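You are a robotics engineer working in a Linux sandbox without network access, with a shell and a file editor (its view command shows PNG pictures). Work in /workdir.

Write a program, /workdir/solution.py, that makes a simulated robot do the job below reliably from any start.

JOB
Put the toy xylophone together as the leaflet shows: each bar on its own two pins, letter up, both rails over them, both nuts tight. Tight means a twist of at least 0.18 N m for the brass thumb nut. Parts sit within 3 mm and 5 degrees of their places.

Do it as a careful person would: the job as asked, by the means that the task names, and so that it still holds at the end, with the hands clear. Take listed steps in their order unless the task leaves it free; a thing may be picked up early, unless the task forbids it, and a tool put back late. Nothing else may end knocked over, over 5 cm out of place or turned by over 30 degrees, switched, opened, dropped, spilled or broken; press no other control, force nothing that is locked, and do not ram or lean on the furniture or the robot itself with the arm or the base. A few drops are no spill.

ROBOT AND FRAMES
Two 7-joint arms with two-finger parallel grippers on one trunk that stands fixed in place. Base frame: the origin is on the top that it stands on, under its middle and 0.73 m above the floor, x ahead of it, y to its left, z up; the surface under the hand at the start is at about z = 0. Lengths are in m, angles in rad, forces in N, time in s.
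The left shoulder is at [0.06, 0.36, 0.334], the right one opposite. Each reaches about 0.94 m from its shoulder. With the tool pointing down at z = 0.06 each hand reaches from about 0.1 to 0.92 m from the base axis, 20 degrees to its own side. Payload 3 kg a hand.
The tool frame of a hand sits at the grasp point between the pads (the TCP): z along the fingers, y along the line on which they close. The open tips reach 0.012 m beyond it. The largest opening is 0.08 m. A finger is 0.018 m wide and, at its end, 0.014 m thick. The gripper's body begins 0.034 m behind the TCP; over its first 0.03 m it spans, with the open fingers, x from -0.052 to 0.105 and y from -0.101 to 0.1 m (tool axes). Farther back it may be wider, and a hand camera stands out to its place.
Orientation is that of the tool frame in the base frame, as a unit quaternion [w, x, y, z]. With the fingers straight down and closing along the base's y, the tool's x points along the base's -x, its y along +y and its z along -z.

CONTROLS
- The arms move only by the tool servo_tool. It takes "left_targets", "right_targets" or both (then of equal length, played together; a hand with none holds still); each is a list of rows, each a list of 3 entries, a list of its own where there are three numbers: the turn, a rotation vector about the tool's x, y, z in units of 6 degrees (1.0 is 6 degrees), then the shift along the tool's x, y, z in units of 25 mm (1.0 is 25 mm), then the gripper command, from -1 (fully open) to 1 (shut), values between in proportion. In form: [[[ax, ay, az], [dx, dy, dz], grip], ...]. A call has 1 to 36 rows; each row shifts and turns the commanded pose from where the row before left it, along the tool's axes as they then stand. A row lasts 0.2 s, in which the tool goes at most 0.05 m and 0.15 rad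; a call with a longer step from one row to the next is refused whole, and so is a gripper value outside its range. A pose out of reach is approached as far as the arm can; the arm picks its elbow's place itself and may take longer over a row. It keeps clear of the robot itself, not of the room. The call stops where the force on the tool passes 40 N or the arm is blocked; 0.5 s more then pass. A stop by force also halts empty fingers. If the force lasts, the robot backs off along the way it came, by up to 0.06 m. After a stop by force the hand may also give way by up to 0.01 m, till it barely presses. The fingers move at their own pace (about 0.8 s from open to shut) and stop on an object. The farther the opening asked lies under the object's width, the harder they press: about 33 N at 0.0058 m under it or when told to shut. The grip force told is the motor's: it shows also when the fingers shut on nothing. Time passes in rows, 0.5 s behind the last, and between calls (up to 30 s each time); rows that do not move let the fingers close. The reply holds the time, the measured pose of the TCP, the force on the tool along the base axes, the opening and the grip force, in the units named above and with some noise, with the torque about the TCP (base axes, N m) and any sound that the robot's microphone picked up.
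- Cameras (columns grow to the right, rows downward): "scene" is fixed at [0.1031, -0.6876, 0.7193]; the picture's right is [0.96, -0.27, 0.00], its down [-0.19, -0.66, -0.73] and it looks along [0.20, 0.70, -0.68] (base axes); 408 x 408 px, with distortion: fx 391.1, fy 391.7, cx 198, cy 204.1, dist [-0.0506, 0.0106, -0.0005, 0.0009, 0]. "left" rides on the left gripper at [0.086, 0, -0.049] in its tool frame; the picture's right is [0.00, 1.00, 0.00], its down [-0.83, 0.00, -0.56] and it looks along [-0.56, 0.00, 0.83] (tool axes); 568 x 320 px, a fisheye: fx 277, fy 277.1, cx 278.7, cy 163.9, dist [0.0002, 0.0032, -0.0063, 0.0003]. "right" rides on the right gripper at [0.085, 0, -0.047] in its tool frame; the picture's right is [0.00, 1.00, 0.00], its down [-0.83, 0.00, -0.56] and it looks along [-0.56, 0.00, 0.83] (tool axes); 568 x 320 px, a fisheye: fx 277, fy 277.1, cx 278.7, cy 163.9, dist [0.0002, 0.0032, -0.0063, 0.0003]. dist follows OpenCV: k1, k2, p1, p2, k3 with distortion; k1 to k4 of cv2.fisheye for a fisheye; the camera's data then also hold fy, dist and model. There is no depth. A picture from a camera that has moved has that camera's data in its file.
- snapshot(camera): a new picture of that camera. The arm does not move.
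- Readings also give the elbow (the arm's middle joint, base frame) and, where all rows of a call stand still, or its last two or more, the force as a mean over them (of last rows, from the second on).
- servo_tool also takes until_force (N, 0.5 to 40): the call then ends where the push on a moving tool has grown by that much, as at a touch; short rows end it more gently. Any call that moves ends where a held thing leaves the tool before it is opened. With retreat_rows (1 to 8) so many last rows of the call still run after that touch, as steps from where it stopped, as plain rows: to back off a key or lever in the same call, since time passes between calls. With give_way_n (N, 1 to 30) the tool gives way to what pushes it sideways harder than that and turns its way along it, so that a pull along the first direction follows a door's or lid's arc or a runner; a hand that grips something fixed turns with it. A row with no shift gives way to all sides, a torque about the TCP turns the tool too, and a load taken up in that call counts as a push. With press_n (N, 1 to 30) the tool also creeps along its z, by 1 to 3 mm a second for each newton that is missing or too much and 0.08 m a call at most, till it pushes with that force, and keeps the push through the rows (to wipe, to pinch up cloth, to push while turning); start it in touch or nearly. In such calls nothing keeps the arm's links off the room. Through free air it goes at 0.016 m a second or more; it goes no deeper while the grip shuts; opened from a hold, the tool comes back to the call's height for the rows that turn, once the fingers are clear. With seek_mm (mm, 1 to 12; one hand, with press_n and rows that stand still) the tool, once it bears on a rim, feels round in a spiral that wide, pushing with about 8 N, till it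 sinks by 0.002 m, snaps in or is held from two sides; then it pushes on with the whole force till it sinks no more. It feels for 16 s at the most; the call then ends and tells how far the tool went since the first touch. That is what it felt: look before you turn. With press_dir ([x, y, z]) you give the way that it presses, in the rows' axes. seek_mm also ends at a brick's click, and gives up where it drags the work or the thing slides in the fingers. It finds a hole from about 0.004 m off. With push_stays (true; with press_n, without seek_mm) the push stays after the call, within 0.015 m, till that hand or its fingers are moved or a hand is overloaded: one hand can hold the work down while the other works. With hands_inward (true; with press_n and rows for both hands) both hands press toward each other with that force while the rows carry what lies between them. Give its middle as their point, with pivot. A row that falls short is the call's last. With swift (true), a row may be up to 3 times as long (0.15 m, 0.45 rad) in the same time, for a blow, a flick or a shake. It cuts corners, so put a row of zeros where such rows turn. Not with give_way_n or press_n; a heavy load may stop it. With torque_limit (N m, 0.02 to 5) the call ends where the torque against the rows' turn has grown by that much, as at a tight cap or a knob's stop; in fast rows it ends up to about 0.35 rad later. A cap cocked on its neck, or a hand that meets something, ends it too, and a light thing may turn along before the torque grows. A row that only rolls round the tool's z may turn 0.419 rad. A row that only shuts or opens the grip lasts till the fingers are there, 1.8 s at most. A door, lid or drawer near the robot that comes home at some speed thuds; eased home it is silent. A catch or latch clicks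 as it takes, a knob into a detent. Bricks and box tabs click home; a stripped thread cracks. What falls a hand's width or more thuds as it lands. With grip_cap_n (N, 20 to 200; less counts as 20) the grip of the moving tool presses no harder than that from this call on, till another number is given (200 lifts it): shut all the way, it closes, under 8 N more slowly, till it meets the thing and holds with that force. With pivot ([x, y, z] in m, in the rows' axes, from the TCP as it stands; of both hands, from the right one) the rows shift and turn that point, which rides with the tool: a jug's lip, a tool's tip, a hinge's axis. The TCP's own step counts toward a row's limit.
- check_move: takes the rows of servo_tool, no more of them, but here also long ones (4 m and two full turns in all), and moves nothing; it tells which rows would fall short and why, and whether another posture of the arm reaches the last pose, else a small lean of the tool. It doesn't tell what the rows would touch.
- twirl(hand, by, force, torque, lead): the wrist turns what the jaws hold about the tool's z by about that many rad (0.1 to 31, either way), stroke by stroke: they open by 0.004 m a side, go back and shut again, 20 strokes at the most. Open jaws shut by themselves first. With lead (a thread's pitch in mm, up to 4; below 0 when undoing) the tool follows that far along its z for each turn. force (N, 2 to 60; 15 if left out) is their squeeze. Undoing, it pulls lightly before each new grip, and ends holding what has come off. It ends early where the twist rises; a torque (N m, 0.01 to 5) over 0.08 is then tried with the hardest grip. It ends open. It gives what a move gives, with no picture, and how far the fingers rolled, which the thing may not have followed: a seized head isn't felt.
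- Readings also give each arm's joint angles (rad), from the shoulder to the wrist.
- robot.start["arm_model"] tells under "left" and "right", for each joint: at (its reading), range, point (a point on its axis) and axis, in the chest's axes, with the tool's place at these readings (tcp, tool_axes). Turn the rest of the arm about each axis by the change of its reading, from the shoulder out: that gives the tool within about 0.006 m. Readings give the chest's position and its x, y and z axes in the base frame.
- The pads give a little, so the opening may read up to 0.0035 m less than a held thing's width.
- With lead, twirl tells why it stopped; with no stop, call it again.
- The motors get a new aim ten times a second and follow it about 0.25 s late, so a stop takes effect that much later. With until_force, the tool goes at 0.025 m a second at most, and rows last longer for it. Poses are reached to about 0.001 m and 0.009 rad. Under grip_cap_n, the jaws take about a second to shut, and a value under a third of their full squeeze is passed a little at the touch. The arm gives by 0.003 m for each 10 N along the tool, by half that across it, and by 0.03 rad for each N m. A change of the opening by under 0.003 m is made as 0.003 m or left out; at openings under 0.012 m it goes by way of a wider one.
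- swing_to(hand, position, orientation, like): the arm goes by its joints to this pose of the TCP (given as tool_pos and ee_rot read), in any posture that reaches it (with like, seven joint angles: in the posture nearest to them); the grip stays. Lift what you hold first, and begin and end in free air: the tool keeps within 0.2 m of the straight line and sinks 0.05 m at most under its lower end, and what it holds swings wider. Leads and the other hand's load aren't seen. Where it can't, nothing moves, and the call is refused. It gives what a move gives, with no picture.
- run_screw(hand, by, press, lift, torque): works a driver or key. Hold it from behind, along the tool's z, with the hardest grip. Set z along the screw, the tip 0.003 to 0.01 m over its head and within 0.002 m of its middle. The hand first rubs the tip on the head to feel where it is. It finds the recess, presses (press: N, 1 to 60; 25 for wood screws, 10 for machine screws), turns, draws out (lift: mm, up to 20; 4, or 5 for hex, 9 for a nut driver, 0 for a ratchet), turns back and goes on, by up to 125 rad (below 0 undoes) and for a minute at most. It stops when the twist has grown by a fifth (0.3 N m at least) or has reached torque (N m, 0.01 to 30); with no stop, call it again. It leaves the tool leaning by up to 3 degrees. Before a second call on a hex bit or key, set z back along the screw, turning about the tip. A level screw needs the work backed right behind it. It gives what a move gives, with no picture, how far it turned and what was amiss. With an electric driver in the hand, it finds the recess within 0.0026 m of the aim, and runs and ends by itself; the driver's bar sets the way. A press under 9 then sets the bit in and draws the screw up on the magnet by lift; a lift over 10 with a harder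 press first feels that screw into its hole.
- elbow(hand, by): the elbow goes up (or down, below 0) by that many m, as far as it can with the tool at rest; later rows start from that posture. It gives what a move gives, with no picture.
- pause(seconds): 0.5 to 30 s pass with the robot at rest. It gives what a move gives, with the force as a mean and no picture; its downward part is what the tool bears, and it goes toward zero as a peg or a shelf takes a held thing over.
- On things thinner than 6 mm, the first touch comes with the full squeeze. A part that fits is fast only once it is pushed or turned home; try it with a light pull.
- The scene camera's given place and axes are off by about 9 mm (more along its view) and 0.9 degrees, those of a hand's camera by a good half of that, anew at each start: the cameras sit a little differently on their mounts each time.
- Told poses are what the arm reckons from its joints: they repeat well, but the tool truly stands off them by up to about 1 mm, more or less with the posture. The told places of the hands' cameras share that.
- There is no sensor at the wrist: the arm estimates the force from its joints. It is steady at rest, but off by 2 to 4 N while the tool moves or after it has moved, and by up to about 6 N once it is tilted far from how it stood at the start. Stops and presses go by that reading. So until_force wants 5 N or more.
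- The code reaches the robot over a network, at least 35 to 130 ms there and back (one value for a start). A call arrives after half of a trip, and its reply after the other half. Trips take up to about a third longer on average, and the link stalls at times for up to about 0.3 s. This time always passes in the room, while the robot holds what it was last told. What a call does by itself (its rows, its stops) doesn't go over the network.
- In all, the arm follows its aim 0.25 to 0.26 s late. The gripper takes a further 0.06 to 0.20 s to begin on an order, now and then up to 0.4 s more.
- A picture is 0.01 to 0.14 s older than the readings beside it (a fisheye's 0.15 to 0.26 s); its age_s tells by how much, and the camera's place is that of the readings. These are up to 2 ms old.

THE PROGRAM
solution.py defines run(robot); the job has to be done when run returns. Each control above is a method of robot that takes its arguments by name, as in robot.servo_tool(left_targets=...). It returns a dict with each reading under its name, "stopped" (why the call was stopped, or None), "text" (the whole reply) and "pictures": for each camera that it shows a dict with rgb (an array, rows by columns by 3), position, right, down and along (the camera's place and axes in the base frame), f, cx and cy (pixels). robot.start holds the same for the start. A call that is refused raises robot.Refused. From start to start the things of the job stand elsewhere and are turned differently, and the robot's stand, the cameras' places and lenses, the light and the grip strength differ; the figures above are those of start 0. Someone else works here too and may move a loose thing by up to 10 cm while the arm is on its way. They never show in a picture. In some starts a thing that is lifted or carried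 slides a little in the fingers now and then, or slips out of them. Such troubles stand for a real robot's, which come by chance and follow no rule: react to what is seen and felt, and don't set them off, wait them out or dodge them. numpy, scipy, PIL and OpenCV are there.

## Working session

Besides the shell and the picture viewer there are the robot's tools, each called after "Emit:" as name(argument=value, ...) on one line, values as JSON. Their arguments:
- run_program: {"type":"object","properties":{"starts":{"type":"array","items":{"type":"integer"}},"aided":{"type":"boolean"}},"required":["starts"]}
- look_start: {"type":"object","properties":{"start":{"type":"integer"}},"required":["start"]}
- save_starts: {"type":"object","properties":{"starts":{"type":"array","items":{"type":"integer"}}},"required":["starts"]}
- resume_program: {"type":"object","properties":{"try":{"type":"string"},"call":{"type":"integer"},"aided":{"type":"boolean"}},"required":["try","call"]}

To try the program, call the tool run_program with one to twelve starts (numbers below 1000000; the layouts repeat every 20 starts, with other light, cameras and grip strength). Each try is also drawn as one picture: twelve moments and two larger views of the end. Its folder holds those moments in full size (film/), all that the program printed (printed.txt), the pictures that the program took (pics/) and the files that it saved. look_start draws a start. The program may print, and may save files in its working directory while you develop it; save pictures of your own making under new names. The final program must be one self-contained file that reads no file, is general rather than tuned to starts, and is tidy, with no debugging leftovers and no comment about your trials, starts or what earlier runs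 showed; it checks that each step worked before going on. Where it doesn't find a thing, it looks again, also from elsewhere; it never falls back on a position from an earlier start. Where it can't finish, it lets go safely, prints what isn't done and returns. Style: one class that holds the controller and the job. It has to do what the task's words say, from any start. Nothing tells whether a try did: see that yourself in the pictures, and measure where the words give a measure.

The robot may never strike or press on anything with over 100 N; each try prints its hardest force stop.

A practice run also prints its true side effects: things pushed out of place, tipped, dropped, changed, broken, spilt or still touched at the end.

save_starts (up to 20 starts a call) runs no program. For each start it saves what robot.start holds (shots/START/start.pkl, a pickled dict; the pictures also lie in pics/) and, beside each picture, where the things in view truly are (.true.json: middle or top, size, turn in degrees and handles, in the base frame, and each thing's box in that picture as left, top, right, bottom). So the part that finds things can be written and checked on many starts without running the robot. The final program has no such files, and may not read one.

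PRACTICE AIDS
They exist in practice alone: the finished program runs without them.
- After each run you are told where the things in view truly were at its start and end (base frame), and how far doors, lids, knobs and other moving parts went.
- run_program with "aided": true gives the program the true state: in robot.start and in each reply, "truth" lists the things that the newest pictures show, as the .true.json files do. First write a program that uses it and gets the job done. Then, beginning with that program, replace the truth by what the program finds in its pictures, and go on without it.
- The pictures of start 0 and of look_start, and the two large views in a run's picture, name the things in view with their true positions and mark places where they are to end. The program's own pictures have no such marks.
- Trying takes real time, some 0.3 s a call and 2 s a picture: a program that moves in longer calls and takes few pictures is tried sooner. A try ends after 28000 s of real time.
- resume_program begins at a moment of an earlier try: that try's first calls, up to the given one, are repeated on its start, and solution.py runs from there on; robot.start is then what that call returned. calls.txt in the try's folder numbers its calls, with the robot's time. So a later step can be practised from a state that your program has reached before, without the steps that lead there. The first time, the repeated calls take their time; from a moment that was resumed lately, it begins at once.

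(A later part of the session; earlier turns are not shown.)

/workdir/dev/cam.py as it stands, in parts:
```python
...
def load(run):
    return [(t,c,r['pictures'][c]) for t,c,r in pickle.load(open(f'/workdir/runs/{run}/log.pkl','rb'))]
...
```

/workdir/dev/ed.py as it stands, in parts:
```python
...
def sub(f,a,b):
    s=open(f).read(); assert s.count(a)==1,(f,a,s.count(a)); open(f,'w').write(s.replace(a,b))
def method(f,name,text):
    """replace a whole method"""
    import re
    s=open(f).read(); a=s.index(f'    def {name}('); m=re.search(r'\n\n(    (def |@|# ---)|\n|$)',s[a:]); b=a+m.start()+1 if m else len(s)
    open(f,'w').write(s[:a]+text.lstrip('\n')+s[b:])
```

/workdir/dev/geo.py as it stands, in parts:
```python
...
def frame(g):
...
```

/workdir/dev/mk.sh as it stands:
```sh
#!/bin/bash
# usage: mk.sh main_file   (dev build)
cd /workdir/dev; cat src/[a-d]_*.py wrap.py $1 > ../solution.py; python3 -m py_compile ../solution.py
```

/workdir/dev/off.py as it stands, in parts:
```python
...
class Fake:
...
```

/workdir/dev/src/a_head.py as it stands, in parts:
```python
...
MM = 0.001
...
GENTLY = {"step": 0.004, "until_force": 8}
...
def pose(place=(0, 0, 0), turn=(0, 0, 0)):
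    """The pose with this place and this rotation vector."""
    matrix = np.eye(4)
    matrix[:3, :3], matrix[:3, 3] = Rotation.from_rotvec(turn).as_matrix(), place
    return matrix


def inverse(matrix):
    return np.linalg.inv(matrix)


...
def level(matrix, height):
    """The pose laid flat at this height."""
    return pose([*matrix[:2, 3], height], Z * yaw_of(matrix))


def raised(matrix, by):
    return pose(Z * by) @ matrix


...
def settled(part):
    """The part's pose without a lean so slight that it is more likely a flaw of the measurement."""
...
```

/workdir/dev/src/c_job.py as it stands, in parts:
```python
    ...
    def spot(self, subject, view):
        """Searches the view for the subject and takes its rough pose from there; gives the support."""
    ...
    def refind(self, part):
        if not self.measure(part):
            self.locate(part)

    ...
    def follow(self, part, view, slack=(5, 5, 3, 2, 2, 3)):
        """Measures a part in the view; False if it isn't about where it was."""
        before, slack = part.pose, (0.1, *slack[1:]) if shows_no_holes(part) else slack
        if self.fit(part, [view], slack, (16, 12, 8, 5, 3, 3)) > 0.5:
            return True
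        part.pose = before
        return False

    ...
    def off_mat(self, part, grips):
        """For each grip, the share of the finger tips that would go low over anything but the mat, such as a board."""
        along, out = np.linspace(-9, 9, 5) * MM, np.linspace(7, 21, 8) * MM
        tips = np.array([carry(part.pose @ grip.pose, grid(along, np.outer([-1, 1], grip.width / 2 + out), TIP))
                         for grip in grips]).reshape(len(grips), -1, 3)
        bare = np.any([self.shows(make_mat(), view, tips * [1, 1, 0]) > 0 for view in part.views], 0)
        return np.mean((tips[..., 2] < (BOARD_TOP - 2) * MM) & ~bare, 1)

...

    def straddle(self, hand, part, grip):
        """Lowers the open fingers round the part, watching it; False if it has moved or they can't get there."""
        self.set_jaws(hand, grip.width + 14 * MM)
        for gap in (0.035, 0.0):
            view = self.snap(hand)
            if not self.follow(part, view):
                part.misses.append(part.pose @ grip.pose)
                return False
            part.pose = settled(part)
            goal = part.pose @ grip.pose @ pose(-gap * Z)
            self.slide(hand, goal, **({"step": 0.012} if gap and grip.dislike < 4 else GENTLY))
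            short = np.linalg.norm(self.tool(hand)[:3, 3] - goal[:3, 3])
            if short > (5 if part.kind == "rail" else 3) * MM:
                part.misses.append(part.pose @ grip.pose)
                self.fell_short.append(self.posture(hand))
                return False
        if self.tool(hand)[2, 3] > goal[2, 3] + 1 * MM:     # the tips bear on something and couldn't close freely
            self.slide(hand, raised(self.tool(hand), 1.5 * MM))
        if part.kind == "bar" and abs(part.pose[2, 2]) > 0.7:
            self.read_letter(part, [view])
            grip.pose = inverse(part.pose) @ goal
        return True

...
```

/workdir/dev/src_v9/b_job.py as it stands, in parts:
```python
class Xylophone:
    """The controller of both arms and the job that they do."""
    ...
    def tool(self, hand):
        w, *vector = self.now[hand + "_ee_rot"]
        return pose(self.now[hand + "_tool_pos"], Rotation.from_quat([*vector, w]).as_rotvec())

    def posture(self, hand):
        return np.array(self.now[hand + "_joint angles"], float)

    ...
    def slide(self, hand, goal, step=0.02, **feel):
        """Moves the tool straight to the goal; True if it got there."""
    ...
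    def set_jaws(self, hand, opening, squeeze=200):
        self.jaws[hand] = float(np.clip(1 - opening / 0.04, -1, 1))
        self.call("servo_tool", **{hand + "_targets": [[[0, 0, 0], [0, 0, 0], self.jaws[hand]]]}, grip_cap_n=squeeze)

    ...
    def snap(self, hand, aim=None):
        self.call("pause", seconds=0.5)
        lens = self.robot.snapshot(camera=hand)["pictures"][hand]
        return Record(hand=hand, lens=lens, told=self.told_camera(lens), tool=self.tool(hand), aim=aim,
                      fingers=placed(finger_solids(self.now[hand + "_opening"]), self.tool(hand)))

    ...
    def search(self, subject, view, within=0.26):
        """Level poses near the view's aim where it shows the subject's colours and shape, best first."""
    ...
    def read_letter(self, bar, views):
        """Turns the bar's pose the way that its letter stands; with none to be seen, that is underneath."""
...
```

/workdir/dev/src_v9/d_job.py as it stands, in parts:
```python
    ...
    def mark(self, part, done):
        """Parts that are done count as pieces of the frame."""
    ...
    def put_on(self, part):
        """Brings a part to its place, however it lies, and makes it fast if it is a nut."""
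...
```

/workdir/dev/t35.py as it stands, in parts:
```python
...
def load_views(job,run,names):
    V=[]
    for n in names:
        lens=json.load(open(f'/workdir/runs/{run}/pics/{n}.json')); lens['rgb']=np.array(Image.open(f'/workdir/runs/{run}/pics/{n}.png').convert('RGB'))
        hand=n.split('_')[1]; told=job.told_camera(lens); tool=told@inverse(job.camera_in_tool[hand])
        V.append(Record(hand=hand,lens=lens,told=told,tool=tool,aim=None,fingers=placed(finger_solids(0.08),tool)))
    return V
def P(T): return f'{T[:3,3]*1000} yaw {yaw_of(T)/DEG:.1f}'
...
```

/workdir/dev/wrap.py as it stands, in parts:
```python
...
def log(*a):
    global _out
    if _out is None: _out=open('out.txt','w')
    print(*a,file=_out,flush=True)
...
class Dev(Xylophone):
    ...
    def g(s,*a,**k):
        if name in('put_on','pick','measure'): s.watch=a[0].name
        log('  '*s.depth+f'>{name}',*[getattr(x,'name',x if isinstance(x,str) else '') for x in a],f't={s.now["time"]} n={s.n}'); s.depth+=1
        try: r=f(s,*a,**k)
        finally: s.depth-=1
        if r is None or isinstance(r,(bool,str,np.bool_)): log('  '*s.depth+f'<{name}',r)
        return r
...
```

View /tmp/a.png

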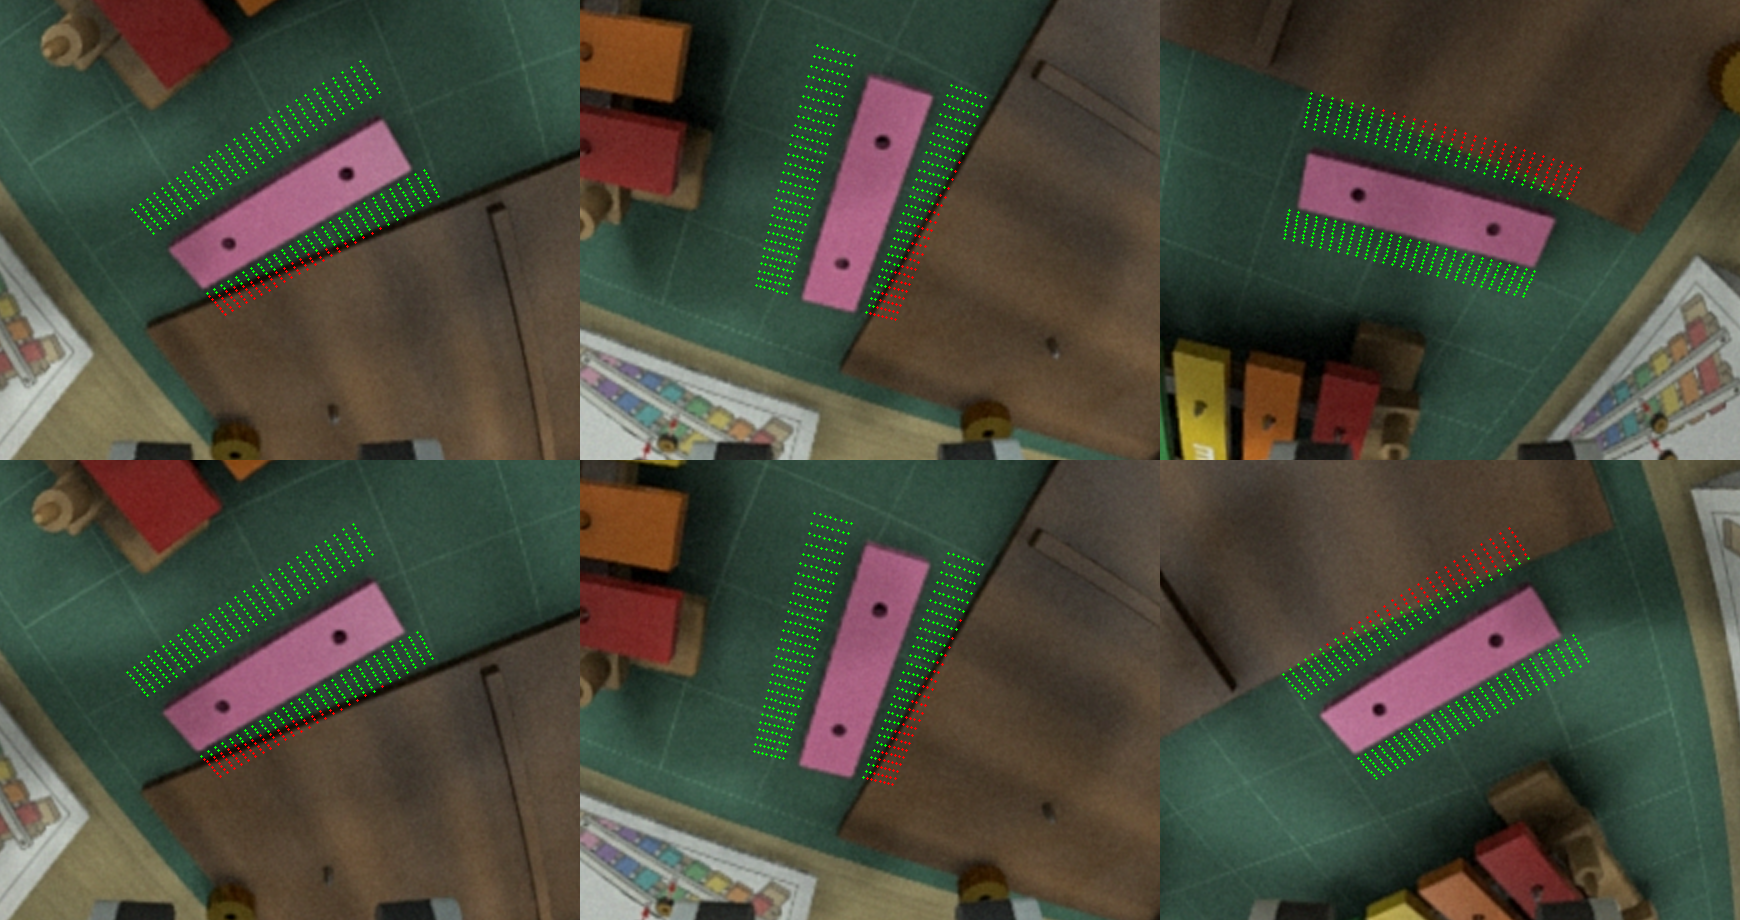

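```bash
cd /workdir/dev; python3 - <<'E'
from ed import *
sub(C,"np.linspace(7, 21, 8) * MM","np.linspace(8, 22, 8) * MM")
method(C,'straddle','''    def descend(self, hand, part, goal, **feel):
        """Whether the open fingers get near enough to the goal for a grip on the part."""
        self.slide(hand, goal, **feel)
        return np.linalg.norm(self.tool(hand)[:3, 3] - goal[:3, 3]) < (5 if part.kind == "rail" else 3) * MM

    def straddle(self, hand, part, grip):
        """Lowers the open fingers round the part, watching it; False if it has moved or they can't get there."""
        self.set_jaws(hand, grip.width + 14 * MM)
        for gap in (0.035, 0.0):
            view = self.snap(hand)
            if not self.follow(part, view):
                part.misses.append(part.pose @ grip.pose)
                return False
            part.pose = settled(part)
            goal = part.pose @ grip.pose @ pose(-gap * Z)
            there = self.descend(hand, part, goal, **({"step": 0.012} if gap and grip.dislike < 4 else GENTLY))
            if not there and not gap:       # a finger may stand on something beside the part
                self.slide(hand, raised(self.tool(hand), 2 * MM))
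                self.set_jaws(hand, grip.width + 4 * MM)
                there = self.descend(hand, part, goal, **GENTLY)
            if not there:
                part.misses.append(part.pose @ grip.pose)
                self.fell_short.append(self.posture(hand))
                return False
        if self.tool(hand)[2, 3] > goal[2, 3] + 1 * MM:     # the tips bear on something and couldn't close freely
            self.slide(hand, raised(self.tool(hand), 1.5 * MM))
        if part.kind == "bar" and abs(part.pose[2, 2]) > 0.7:
            self.read_letter(part, [view])
            grip.pose = inverse(part.pose) @ goal
        return True
''')
E
cat > t44.py <<'E'
from t35 import *
st=pickle.load(open('/workdir/shots/112/start.pkl','rb'))
job=Xylophone(Fake(st)); run='045_start116'
job.mount,job.frame.pose=pickle.load(open('/tmp/c116.pkl','rb'))
pink=job.bars[7]
V=load_views(job,run,['397_left'])[0]; V.aim=V.tool[:3,3]*[1,1,0]; print(job.spot(pink,V),P(pink.pose)); job.read_letter(pink,[V]); print(P(pink.pose), level(pink.pose,0.016)[:3,3])
E
python3 t44.py; cat m13.py; cat m6.py; grep -n "^GENTLY\|^BITE\|^TIP" src/a_head.py; grep -n "def level" -A4 src/a_head.py; cat /tmp/o1 | wc -l
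```

```text
0.9692548535381866 [292.13 325.85  20.7 ] yaw 0.0
[292.13 325.85  20.7 ] yaw 0.0 [0.29 0.33 0.02]
RESUME='036_start41'
def main(job):
    job.resume_n=375; restore(job); job.leaflet.pose=job.D['leaflet']
    for b in job.bars[:7]: b.done=True; b.on_frame=b.seat
    bar=job.bars[7]; bar.pose=pose([0.288,0.314,0.019]); job.watch='pink'
    def rep(tag,w='pink'):
        job.snap('left'); print(tag,[(x['name'][:5],x['centre'],x['tilt'],x['yaw']) for x in job.robot.truth if w in x['name'] or 'frame' in x['name']],job.now['time'],round(job.drawn_aside,3))
    def drop(part,x,y,roll,z):
        job.refind(part); h=job.pick(part)
        goals=[level(job.frame.pose,0)@pose([x,y,z],X*roll*DEG)@t@inverse(part.in_hand) for t in (AS_IT_IS,HALF_TURN)]
        i=job.travel(h,goals,0.08)
        job.slide(h,goals[i],**GENTLY); job.let_go(h); job.refind(part); rep('dropped')
    for a in ((0,0.08,0,0.04),(0.02,-0.075,10,0.04)):
        drop(bar,*a); job.put_on(bar); rep('on'); job.mark(bar,False)
def main(job):
    try: job.assemble()
    except (Unfinished, job.robot.Refused) as e: print('STOPPED',e); log('UNFINISHED',e)
    job.clear_hands()
19:TIP = 12 * MM               # the finger tips' reach beyond the TCP
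22:BITE = 6.5 * MM             # how far down a bar's or rail's sides the finger tips go
28:GENTLY = {"step": 0.004, "until_force": 8}
92:def level(matrix, height):
93-    """The pose laid flat at this height."""
94-    return pose([*matrix[:2, 3], height], Z * yaw_of(matrix))
95-
96-
14
```

Emit:
save_starts(starts=[116])

```text
shots/116: start.pkl, pics/000_scene.true.json, pics/000_right.true.json, pics/000_left.true.json
```

```bash
cd /workdir/dev; python3 - <<'E'
from t35 import *
st=pickle.load(open('/workdir/shots/116/start.pkl','rb'))
mount,F=pickle.load(open('/tmp/c116.pkl','rb'))
job=Xylophone(Fake(st)); job.mount=mount; job.frame.pose=F
run='045_start116'
names=sorted((os.path.basename(p)[:-4] for p in glob.glob(f'/workdir/runs/{run}/pics/*.png') if not '/000' in p),key=lambda n:int(n.split('_')[0]))
V=load_views(job,run,[names[13]])[0]; V.aim=np.array([0.44,0.02,0]); L=[g.pose for g in job.search(job.leaflet,V) if g.pose[0,3]>0.4][0]; print(P(L))
pickle.dump(dict(start=st,mount=mount,frame=F,leaflet=L),open(f'/workdir/runs/{run}/log.pkl','wb'))
E
cat > m15.py <<'E'
RESUME='045_start116'
def main(job):
    job.frame.pose=job.frame.home=job.D['frame']; job.leaflet.pose=job.D['leaflet']; job.cap=900
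    for b in job.bars[:7]: b.pose=job.frame.pose@b.seat; job.mark(b,True)
    bar=job.bars[7]; bar.pose=pose([0.40,0.17,0.02]); bar.home=pose([0.292,0.326,0.016]); job.watch='pink'
    job.refind(bar); job.put_on(bar)
    job.snap('left'); print([(x['name'][:5],x['centre'],x['tilt'],x['yaw']) for x in job.robot.truth if 'pink' in x['name'] or 'frame' in x['name']])
E
./mk.sh m15.py
```

```text
[525.   -7.5   0. ] yaw 0.0
```

Emit:
resume_program(try="045_start116", call=357, aided=true)

```text
start 116: the program ran to its end; ended at 901 s after 218 calls; force stops 0; side effects: none; picture: runs/048_start116/film.png
truly, at the start (base frame, m): xylophone frame middle [0.295, 0.009, 0.035], turned -170.0 degrees; blue tone bar middle [0.292, 0.225, 0.021], turned -90.0 degrees; red tone bar middle [0.292, 0.275, 0.021], turned -90.0 degrees; pink tone bar middle [0.292, 0.325, 0.021], turned -90.0 degrees; yellow tone bar middle [0.292, 0.375, 0.021], turned -90.0 degrees; keeper rail middle [0.35, 0.425, 0.021], turned 0.0 degrees; green tone bar middle [0.287, -0.226, 0.021], turned -90.0 degrees; purple tone bar middle [0.287, -0.276, 0.021], turned -90.0 degrees; orange tone bar middle [0.287, -0.326, 0.021], turned -90.0 degrees; teal tone bar middle [0.286, -0.376, 0.021], turned -90.0 degrees; keeper rail middle [0.344, -0.427, 0.021], turned 0.0 degrees; brass thumb nut middle [0.483, 0.279, 0.017], turned 41.0 degrees; brass thumb nut middle [0.432, -0.254, 0.017], turned 108.0 degrees; xylophone leaflet middle [0.62, -0.006, 0.133], turned -90.0 degrees; pale parts board middle [0.339, -0.327, 0.01], turned -90.0 degrees; window sash middle [0.852, -0.042, 0.685], turned to 0.0 degrees (shut 0.0, open 80.0)
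truly, at the end (base frame, m): xylophone frame middle [0.298, -0.017, 0.035], turned -168.0 degrees; blue tone bar middle [0.246, -0.029, 0.036], turned -167.0 degrees; red tone bar middle [0.415, 0.008, 0.036], turned -168.0 degrees; pink tone bar middle [0.41, 0.176, 0.005], turned 88.0 degrees; yellow tone bar middle [0.351, -0.006, 0.036], turned -168.0 degrees; keeper rail middle [0.35, 0.425, 0.021], turned 0.0 degrees; green tone bar middle [0.318, -0.012, 0.036], turned -168.0 degrees; purple tone bar middle [0.214, -0.035, 0.036], turned -168.0 degrees; orange tone bar middle [0.383, 0.001, 0.036], turned -167.0 degrees; teal tone bar middle [0.279, -0.022, 0.036], turned -168.0 degrees; keeper rail middle [0.344, -0.427, 0.021], turned 0.0 degrees; brass thumb nut middle [0.483, 0.279, 0.017], turned 41.0 degrees; brass thumb nut middle [0.432, -0.254, 0.017], turned 108.0 degrees; dark parts board middle [0.345, 0.325, 0.01], turned -90.0 degrees; xylophone leaflet middle [0.62, -0.006, 0.133], turned -90.0 degrees; pale parts board middle [0.339, -0.327, 0.01], turned -90.0 degrees
truly, parts that move: window sash turns from 0 (shut) to 80 (open) degrees: 0 at the start, 0 to 0 on the way, 0 at the end
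): s.cap=1e9; raise Unfinished('time cap')
                                                       ^^^^^^^^^^^^^^^^^^^^^^^^^^^^
RuntimeError: time cap

done: ['red', 'orange', 'yellow', 'green', 'teal', 'blue', 'purple'] t 900.9 calls 218 pics 44 cpu 95 ['frame 13mm 1deg', 'frame 13mm 1deg']
```

```bash
cd /workdir/dev; grep -v "fit#" ../runs/048_start116/out.txt | sed 's/  */ /g' | cut -c1-220 | grep -v "travel\|TRUTH" | head -150; cat /tmp/o1 | wc -l
```

```text
>measure pink bar t=498.6 n=0
 NOTE heard thud
<measure True
>put_on pink bar t=510.1 n=9
 >pick pink bar t=510.1 n=9
 >reach_for pink bar t=510.1 n=9
 slide True [366.9 178.2 49.8] err [ 0.4 -0.4 0.4] [-0.11, 0.1, 0.22] F [0.2, 0.7, 0.9] op 0.0377 q [-1. -0.9 1.9 2.7 1.5 0.9 -0.5]
 STOP servo_tool stopped in row 9 (left hand): the force on the tool changed by as much as was asked; the commanded pose now li
 slide False [367.3 178. 14.8] err [-1.1 0.3 5.6] [-0.12, 0.07, -0.26] F [0.5, 1.2, 0.5] op 0.0377 q [-1.1 -0.9 2. 2.6 1.6 0.8 -0.5]
 slide True [366.2 178.3 22.4] err [ 0.3 -0.3 -0.1] [-0.11, 0.0, 0.0] F [0.5, 1.3, 0.0] op 0.0377 q [-1.1 -0.9 2. 2.7 1.6 0.8 -0.5]
 STOP servo_tool stopped in row 2 (left hand): the force on the tool changed by as much as was asked; the commanded pose now li
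 slide False [367.3 178. 14.8] err [-1. -0.1 5.3] [0.11, 0.07, -0.26] F [-0.5, 1.9, 1.0] op 0.0278 q [-1.1 -0.9 2. 2.6 1.6 0.8 -0.5]
 slide True [366.3 177.9 115. ] err [0.3 0.4 0.3] [-0.0, -0.11, -0.0] F [0.1, 0.2, -0.5] op 0.0278 q [-0.8 -0.8 1.6 2.7 1.3 0.9 -0.3]
 <pick None
 >measure pink bar t=531.0 n=21
 <measure True
 >make_room pink bar t=544.6 n=31
 <make_room None
 >pick pink bar t=544.6 n=31
 >reach_for pink bar t=544.6 n=31
 slide True [366.3 177.8 49.7] err [0.5 0.1 0.7] [0.0, 0.05, -0.07] F [0.3, 2.3, 0.1] op 0.0377 q [-1.1 1.1 1.3 2.7 -1.6 1. -1.7]
 STOP servo_tool stopped in row 9 (left hand): the force on the tool changed by as much as was asked; the commanded pose now li
 slide False [366.2 177.8 14.9] err [ 0.3 -0.2 5.3] [0.0, -0.02, 0.02] F [1.0, 2.0, -0.4] op 0.0377 q [-1. 1.1 1.2 2.7 -1.7 1. -1.6]
 slide True [366.5 177.6 22.2] err [-0.1 0.2 0.1] [-0.11, 0.0, -0.0] F [0.5, 2.0, -0.9] op 0.0377 q [-1. 1.1 1.2 2.7 -1.7 1. -1.6]
 STOP servo_tool stopped in row 2 (left hand): the force on the tool changed by as much as was asked; the commanded pose now li
 slide False [366.2 177.8 14.9] err [ 0.3 -0. 5.2] [0.0, -0.02, 0.02] F [0.3, 1.3, 0.3] op 0.0278 q [-1. 1.1 1.2 2.7 -1.7 1. -1.6]
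 slide True [366.5 177.8 115. ] err [-1.4 0.7 0.5] [-0.11, 0.0, -0.0] F [0.7, -0.4, 0.0] op 0.0278 q [-1.3 1. 1.5 2.7 -1.4 1.1 -1.7]
 <pick None
 >measure pink bar t=574.3 n=45
 <measure True
 >make_room pink bar t=589.8 n=55
 >draw_frame t=589.8 n=55
 slide True [300.8 -25.3 71.7] err [-0.8 -0.1 0.6] [-0.18, 0.12, -0.09] F [1.0, 1.0, 0.7] op 0.0397 q [-0.3 0.8 1.2 2.4 -1.2 0.8 -1.2]
 slide True [303. -38.1 71.7] err [-0.4 -0.4 -0.5] [0.07, -0.09, 0.03] F [1.6, 1.9, 0.0] op 0.0052 q [-0.2 0.8 1.2 2.4 -1.2 0.8 -1.1]
 slide True [302.6 -38.5 115. ] err [-0.1 0.5 -0.3] [0.01, -0.11, -0.0] F [0.3, -0.7, -1.2] op 0.0403 q [-0.4 0.8 1.3 2.4 -1.1 0.8 -1.2]
 MOVED xylophone frame (array([0.3, 0. , 0. ]), -170.0) [0.296, -0.004, 0.035] -169.0 0
 <draw_frame None
 <make_room None
 >pick pink bar t=614.6 n=67
 >reach_for pink bar t=614.6 n=67
 slide True [397.7 176.9 49.5] err [-0.4 0.1 1.2] [0.11, -0.23, -0.23] F [-0.7, 0.1, 0.1] op 0.0371 q [-1.1 1.1 1.3 2.6 -1.5 1. 1.4]
 STOP servo_tool stopped in row 9 (left hand): the force on the tool changed by as much as was asked; the commanded pose now li
 slide False [397.9 177. 14.8] err [-0.5 -0.4 5.2] [0.22, -0.25, -0.21] F [0.0, 0.0, 0.4] op 0.0371 q [-1. 1.1 1.2 2.6 -1.6 1. 1.5]
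 slide True [397.4 176.6 22. ] err [0. 0.4 0.2] [-0.11, 0.0, 0.11] F [0.2, -0.5, -0.1] op 0.0371 q [-1. 1.1 1.2 2.6 -1.6 1. 1.5]
 STOP servo_tool stopped in row 2 (left hand): the force on the tool changed by as much as was asked; the commanded pose now li
 slide False [397.9 177. 14.8] err [ 0. -0.2 5.3] [0.11, 0.09, 0.24] F [-0.5, -0.7, 0.7] op 0.0281 q [-1. 1.1 1.2 2.6 -1.6 1. 1.5]
 slide True [397.9 176.8 115. ] err [-0.6 -0.2 0.5] [-0.0, -0.11, -0.0] F [-0.1, 0.0, -1.6] op 0.0281 q [-1.2 1. 1.5 2.7 -1.3 1. 1.3]
 <pick None
 >measure pink bar t=636.1 n=80
 <measure True
 >make_room pink bar t=656.5 n=91
 >draw_frame t=656.5 n=91
 slide True [303.2 -38.5 71.8] err [0.2 0.3 0.3] [0.15, 0.32, -0.04] F [0.5, 0.0, 1.3] op 0.04 q [-0.5 0.7 1.2 2.6 -1.2 0.6 -1.6]
 slide True [305.8 -51.6 71.8] err [0.2 0.4 0.3] [-0.03, -0.16, -0.04] F [0.8, 2.1, 0.9] op 0.0052 q [-0.5 0.6 1.2 2.6 -1.2 0.6 -1.6]
 slide True [306. -51.2 115. ] err [-0.4 -1. -0.7] [-0.0, 0.0, 0.0] F [0.2, -0.2, -0.5] op 0.0403 q [-0.7 0.6 1.4 2.7 -1.1 0.7 -1.7]
 MOVED xylophone frame (array([ 0.3, -0. , 0. ]), -169.0) [0.298, -0.017, 0.035] -168.0 0
 <draw_frame None
 <make_room None
 >pick pink bar t=687.9 n=107
 >reach_for pink bar t=687.9 n=107
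 slide True [416.6 176.5 48.9] err [-0.4 -0.7 -0.1] [-0.0, 0.1, 0.05] F [-0.5, -0.4, -0.9] op 0.0383 q [ 2.1 -1.1 -1.9 2.6 -1.5 1. 1.4]
 STOP servo_tool stopped in row 9 (left hand): the force on the tool changed by as much as was asked; the commanded pose now li
 slide False [416.8 176.7 14.6] err [-0.2 0. 5.8] [0.11, 0.11, -0.01] F [0.2, -2.0, 1.2] op 0.0383 q [ 2.1 -1.1 -2. 2.5 -1.6 1. 1.4]
 slide True [416.6 176.7 22.4] err [ 0. 0.2 -0.1] [-0.11, 0.0, 0.0] F [0.4, -2.4, -0.3] op 0.0383 q [ 2.1 -1.1 -2. 2.5 -1.6 1. 1.4]
 STOP servo_tool stopped in row 2 (left hand): the force on the tool changed by as much as was asked; the commanded pose now li
 slide False [416.8 176.7 14.6] err [-0.5 0.1 5.6] [0.11, 0.11, -0.01] F [0.2, -2.5, -0.1] op 0.0281 q [ 2.1 -1.1 -2. 2.5 -1.6 1. 1.4]
 slide True [416.3 176.8 115. ] err [-0.1 -0.1 -1.3] [-0.11, 0.0, 0.0] F [1.3, 0.4, -1.0] op 0.0281 q [ 2. -1.1 -1.7 2.6 -1.4 1.1 1.3]
 <pick None
 >measure pink bar t=716.9 n=125
 <measure True
 >make_room pink bar t=738.4 n=136
 <make_room None
 >pick pink bar t=738.4 n=136
 >reach_for pink bar t=738.4 n=136
 slide True [409.2 176.8 48.7] err [ 0.9 -0.3 0.2] [0.12, 0.19, -0.08] F [1.0, -1.3, -1.4] op 0.0383 q [ 2.1 -1.1 -1.9 2.6 -1.5 1. -1.7]
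 STOP servo_tool stopped in row 9 (left hand): the force on the tool changed by as much as was asked; the commanded pose now li
 slide False [409.2 176.5 14.4] err [-0.1 0.7 6. ] [-0.23, -0.1, -0.09] F [-1.0, -0.2, -0.2] op 0.0383 q [ 2.1 -1.1 -2. 2.5 -1.6 1. -1.7]
 slide True [409.1 177.2 22.4] err [-0.1 0. -0.1] [0.0, -0.0, -0.0] F [-1.0, -0.3, -1.2] op 0.0383 q [ 2.1 -1.1 -2. 2.6 -1.6 1. -1.7]
 STOP servo_tool stopped in row 2 (left hand): the force on the tool changed by as much as was asked; the commanded pose now li
 slide False [409.2 176.5 14.4] err [-0. -0.1 6. ] [-0.11, -0.1, -0.09] F [-0.4, -0.2, 0.2] op 0.0281 q [ 2.1 -1.1 -2. 2.5 -1.6 1. -1.7]
 slide True [409.2 176.4 115. ] err [ 0.4 0.4 -0.5] [-0.11, 0.0, 0.11] F [0.7, -0.1, -0.1] op 0.0281 q [ 2. -1. -1.7 2.6 -1.4 1.1 -1.8]
 <pick None
 >measure pink bar t=765.8 n=148
 <measure True
 >make_room pink bar t=781.1 n=158
 <make_room None
 >pick pink bar t=781.1 n=158
 >reach_for pink bar t=781.1 n=158
 slide True [453.2 175.5 49.8] err [-0.3 -0.5 0.3] [0.11, 0.01, 0.35] F [0.5, -0.2, 0.0] op 0.0383 q [ 1.9 1.1 -1.2 2.5 1.5 1. -0.5]
 STOP servo_tool stopped in row 9 (left hand): the force on the tool changed by as much as was asked; the commanded pose now li
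 slide False [453.3 175.8 14.7] err [-0. 0.3 5.6] [0.11, -0.16, -0.12] F [-0.7, -1.0, 0.7] op 0.0383 q [ 1.8 1.1 -1.2 2.4 1.5 1. -0.5]
 slide True [453.3 176.1 22.3] err [-0.1 -0.6 0. ] [-0.11, 0.0, 0.0] F [-0.7, -0.6, 0.7] op 0.0383 q [ 1.8 1.1 -1.2 2.4 1.5 1. -0.5]
 STOP servo_tool stopped in row 2 (left hand): the force on the tool changed by as much as was asked; the commanded pose now li
 slide False [453.3 175.8 14.7] err [-0. 0.3 5.7] [0.11, -0.16, -0.12] F [-0.1, -1.1, 1.3] op 0.0281 q [ 1.8 1.1 -1.2 2.4 1.5 1. -0.5]
 slide True [453.3 176.1 115. ] err [ 0.3 0.4 -0.6] [-0.11, 0.12, 0.0] F [0.5, 0.3, -1.7] op 0.0281 q [ 2. 1. -1.4 2.5 1.3 1. -0.4]
 <pick None
 >measure pink bar t=811.7 n=172
 <measure True
 >make_room pink bar t=825.5 n=182
 <make_room None
 >pick pink bar t=825.5 n=182
 >reach_for pink bar t=825.5 n=182
 slide True [417. 176.8 49.2] err [-0.1 -0.2 -0.5] [0.34, -0.2, 0.06] F [0.8, 0.4, -1.1] op 0.0383 q [ 1.7 0.6 -1. 2.6 1.2 0.5 -0.4]
 STOP servo_tool stopped in row 9 (left hand): the force on the tool changed by as much as was asked; the commanded pose now li
 slide False [417.1 177.2 14.6] err [0. 0.5 5.7] [0.12, 0.16, -0.36] F [0.0, -1.0, -0.4] op 0.0383 q [ 1.6 0.7 -0.9 2.5 1.3 0.5 -0.5]
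 slide True [417.1 177.7 22.3] err [ 0. -0.1 0. ] [-0.23, 0.0, 0.0] F [0.7, -1.9, -1.6] op 0.0383 q [ 1.6 0.7 -0.9 2.5 1.3 0.5 -0.5]
 STOP servo_tool stopped in row 2 (left hand): the force on the tool changed by as much as was asked; the commanded pose now li
 slide False [417.1 177.2 14.6] err [-0.1 0.4 5.3] [0.12, 0.16, -0.25] F [-0.6, -2.8, -1.6] op 0.0281 q [ 1.6 0.7 -0.9 2.5 1.3 0.5 -0.5]
 slide True [417. 177.6 115. ] err [-0.2 0.7 -0.3] [-0.11, 0.0, 0.0] F [0.9, -0.2, 0.0] op 0.0281 q [ 2. 0.5 -1.4 2.7 0.9 0.6 -0.2]
 <pick None
 >measure pink bar t=856.8 n=195
 <measure True
 >make_room pink bar t=868.8 n=204
 <make_room None
 >pick pink bar t=868.8 n=204
 >reach_for pink bar t=868.8 n=204
 slide True [402.6 177.1 48.6] err [-0.9 0.4 -0.5] [-0.0, -0.19, 0.13] F [-0.7, -0.5, -1.1] op 0.0383 q [ 0.7 0.2 -0.2 2.7 0.2 0.2 -2.8]
 STOP servo_tool stopped in row 9 (left hand): the force on the tool changed by as much as was asked; the commanded pose now li
 slide False [402.6 177. 14.3] err [-0.2 0. 5.6] [0.12, -0.08, -0.22] F [-0.5, 0.3, 1.1] op 0.0383 q [ 0.6 0.4 -0.1 2.7 0.3 0.1 -2.9]
 slide True [402.4 177. 21.9] err [ 0.3 -0.3 0.2] [-0.11, 0.0, -0.0] F [-0.8, 0.3, -0.7] op 0.0383 q [ 0.6 0.3 -0.1 2.7 0.3 0.1 -2.9]
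 STOP servo_tool stopped in row 2 (left hand): the force on the tool changed by as much as was asked; the commanded pose now li
 slide False [402.6 177. 14.3] err [-0.1 -0.4 5.5] [0.47, 0.37, -0.22] F [-0.7, 0.2, 0.9] op 0.0281 q [ 0.6 0.4 -0.1 2.7 0.2 0.1 -2.9]
 slide True [402.5 176.6 115. ] err [-0.6 0.7 -0.1] [-0.0, -0.11, -0.0] F [-1.2, -0.8, -0.4] op 0.0281 q [ 0.7 0. -0.2 2.8 -0. 0.4 -2.7]
 <pick None
 >measure pink bar t=900.9 n=218
Traceback (most recent call last):
 File "solution.py", line 1602, in run
 try: main(job)
 ~~~~^^^^^
 File "solution.py", line 1627, in main
 job.refind(bar); job.put_on(bar)
 ~~~~~~~~~~^^^^^
 File "solution.py", line 1593, in g
 try: r=f(s,*a,**k)
 ~^^^^^^^^^^
 File "solution.py", line 1473, in put_on
 self.refind(part)
 ~~~~~~~~~~~^^^^^^
 File "solution.py", line 1007, in refind
 if not self.measure(part):
 ~~~~~~~~~~~~^^^^^^
 File "solution.py", line 1593, in g
 try: r=f(s,*a,**k)
 ~^^^^^^^^^^
 File "solution.py", line 965, in measure
 view = len(views) < 3 and self.look(hand, spot, height, (yaw - 25, yaw + 25), lean=0)
 ~~~~~~~~~^^^^^^^^^^^^^^^^^^^^^^^^^^^^^^^^^^^^^^^^^^^^^^^^^^
 File "solution.py", line 784, in look
 if self.go(hand, choices[-1].posture, tries):
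42
```

```bash
cd /workdir/dev; cat /tmp/o1 | awk '{print $1,$2,$3,$0~/True/}' | tr '\n' ';' | cut -c1-1500; echo; for r in 037 038 039 040; do echo "=== $r"; diff <(sed -n '/^class Xylophone/,/^# ---- dev/p' ../runs/${r}_start41/solution.py) <(sed -n '/^class Xylophone/,/^# ---- dev/p' ../runs/036_start41/solution.py) | grep '^<' | head -48; done | cut -c1-150 | awk '!s[$0]++' | head -120
```

```text
033_start20 left 0.88 1;033_start20 right 0.91 1;033_start21 left 0.89 1;033_start21 right 0.88 1;033_start25 left 0.89 1;033_start25 right 0.9 1;033_start26 left 0.89 1;033_start26 right 0.88 1;033_start27 left 0.92 1;033_start27 right 0.9 1;033_start28 left 0.87 1;033_start28 right 0.89 1;033_start32 left 0.89 1;033_start32 right 0.85 1;033_start35 left 0.91 1;033_start35 right 0.92 1;034_start21 left 0.88 1;034_start21 right 0.88 1;034_start32 left 0.9 1;034_start32 right 0.85 1;034_start52 left 0.89 1;034_start52 right 0.87 1;035_start100 left 0.91 1;035_start100 right 0.93 1;035_start101 left 0.89 1;035_start101 right 0.88 1;035_start102 left 0.89 1;035_start102 right 0.87 1;035_start103 left 0.9 1;035_start103 right 0.91 1;035_start104 left 0.89 1;035_start104 right 0.84 1;035_start105 left 0.88 1;035_start105 right 0.87 1;035_start106 left 0.9 1;035_start106 right 0.9 1;035_start107 left 0.91 1;035_start107 right 0.9 1;035_start108 left 0.87 1;035_start108 right 0.88 1;035_start109 left 0.92 1;035_start109 right 0.86 1;

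=== 037
<     def rake(self, part):
<         """Drags a part that the fingers can't get round into the open, with their shut tips on its top."""
<         body, ways = placed(part.solids[:1], part.pose), []
<         for along, heading in product(np.linspace(-0.8, 0.8, 7), np.arange(0, 360, 20) * DEG):
<             way = pose(turn=Z * heading)[:3, 0]
<             spot = carry(body[0].pose, X * along * body[0].half[0] * (part.kind != "nut"))
<             spot[2] += 1 - ray_entries(spot + Z, spot[None], body).min()
<             for turn, out in product((0, np.pi), (0, 7 * MM)):
<                 start = pose(spot + out * way + TIP * Z, Z * (heading + turn)) @ DOWNWARD
<                 after = pose(RAKE * way) @ start
<                 blocked = 2 * self.obstruction(start, 0, part) + self.obstruction(raised(after, -BITE), 0.05, part)
<                 ways.append(Record(start=start, way=way, dislike=blocked + abs(along) + out / 0.01
<                                    + 0.1 * self.obstruction(pose(RAKE * way) @ after, 0.08, part)))
<         ways = sorted(ways, key=lambda way: way.dislike)[:16]
<         hand = self.hand_for(part.pose[:3, 3])
<         self.set_jaws(hand, 0)
<         index = self.travel(hand, [way.start for way in ways], HOVER - ways[0].start[2, 3],
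<                             [way.dislike for way in ways])
<         if index is not None and self.slide(hand, raised(ways[index].start, 0.02), step=0.012):
<             self.slide(hand, raised(ways[index].start, -4 * MM), step=0.002, until_force=6)
<             self.slide(hand, pose(RAKE * ways[index].way) @ self.tool(hand), step=0.004, press_n=6)
<         self.rise(hand)
<         self.set_jaws(hand, 0.04)
< 
=== 038
<             self.slide(hand, pose(RAKE * ways[index].way) @ self.tool(hand), step=0.004, press_n=10)
=== 039
=== 040
<             self.slide(hand, raised(self.tool(hand), -1.5 * MM))
<             self.slide(hand, pose(RAKE * ways[index].way) @ self.tool(hand), step=0.003, until_force=15)
```

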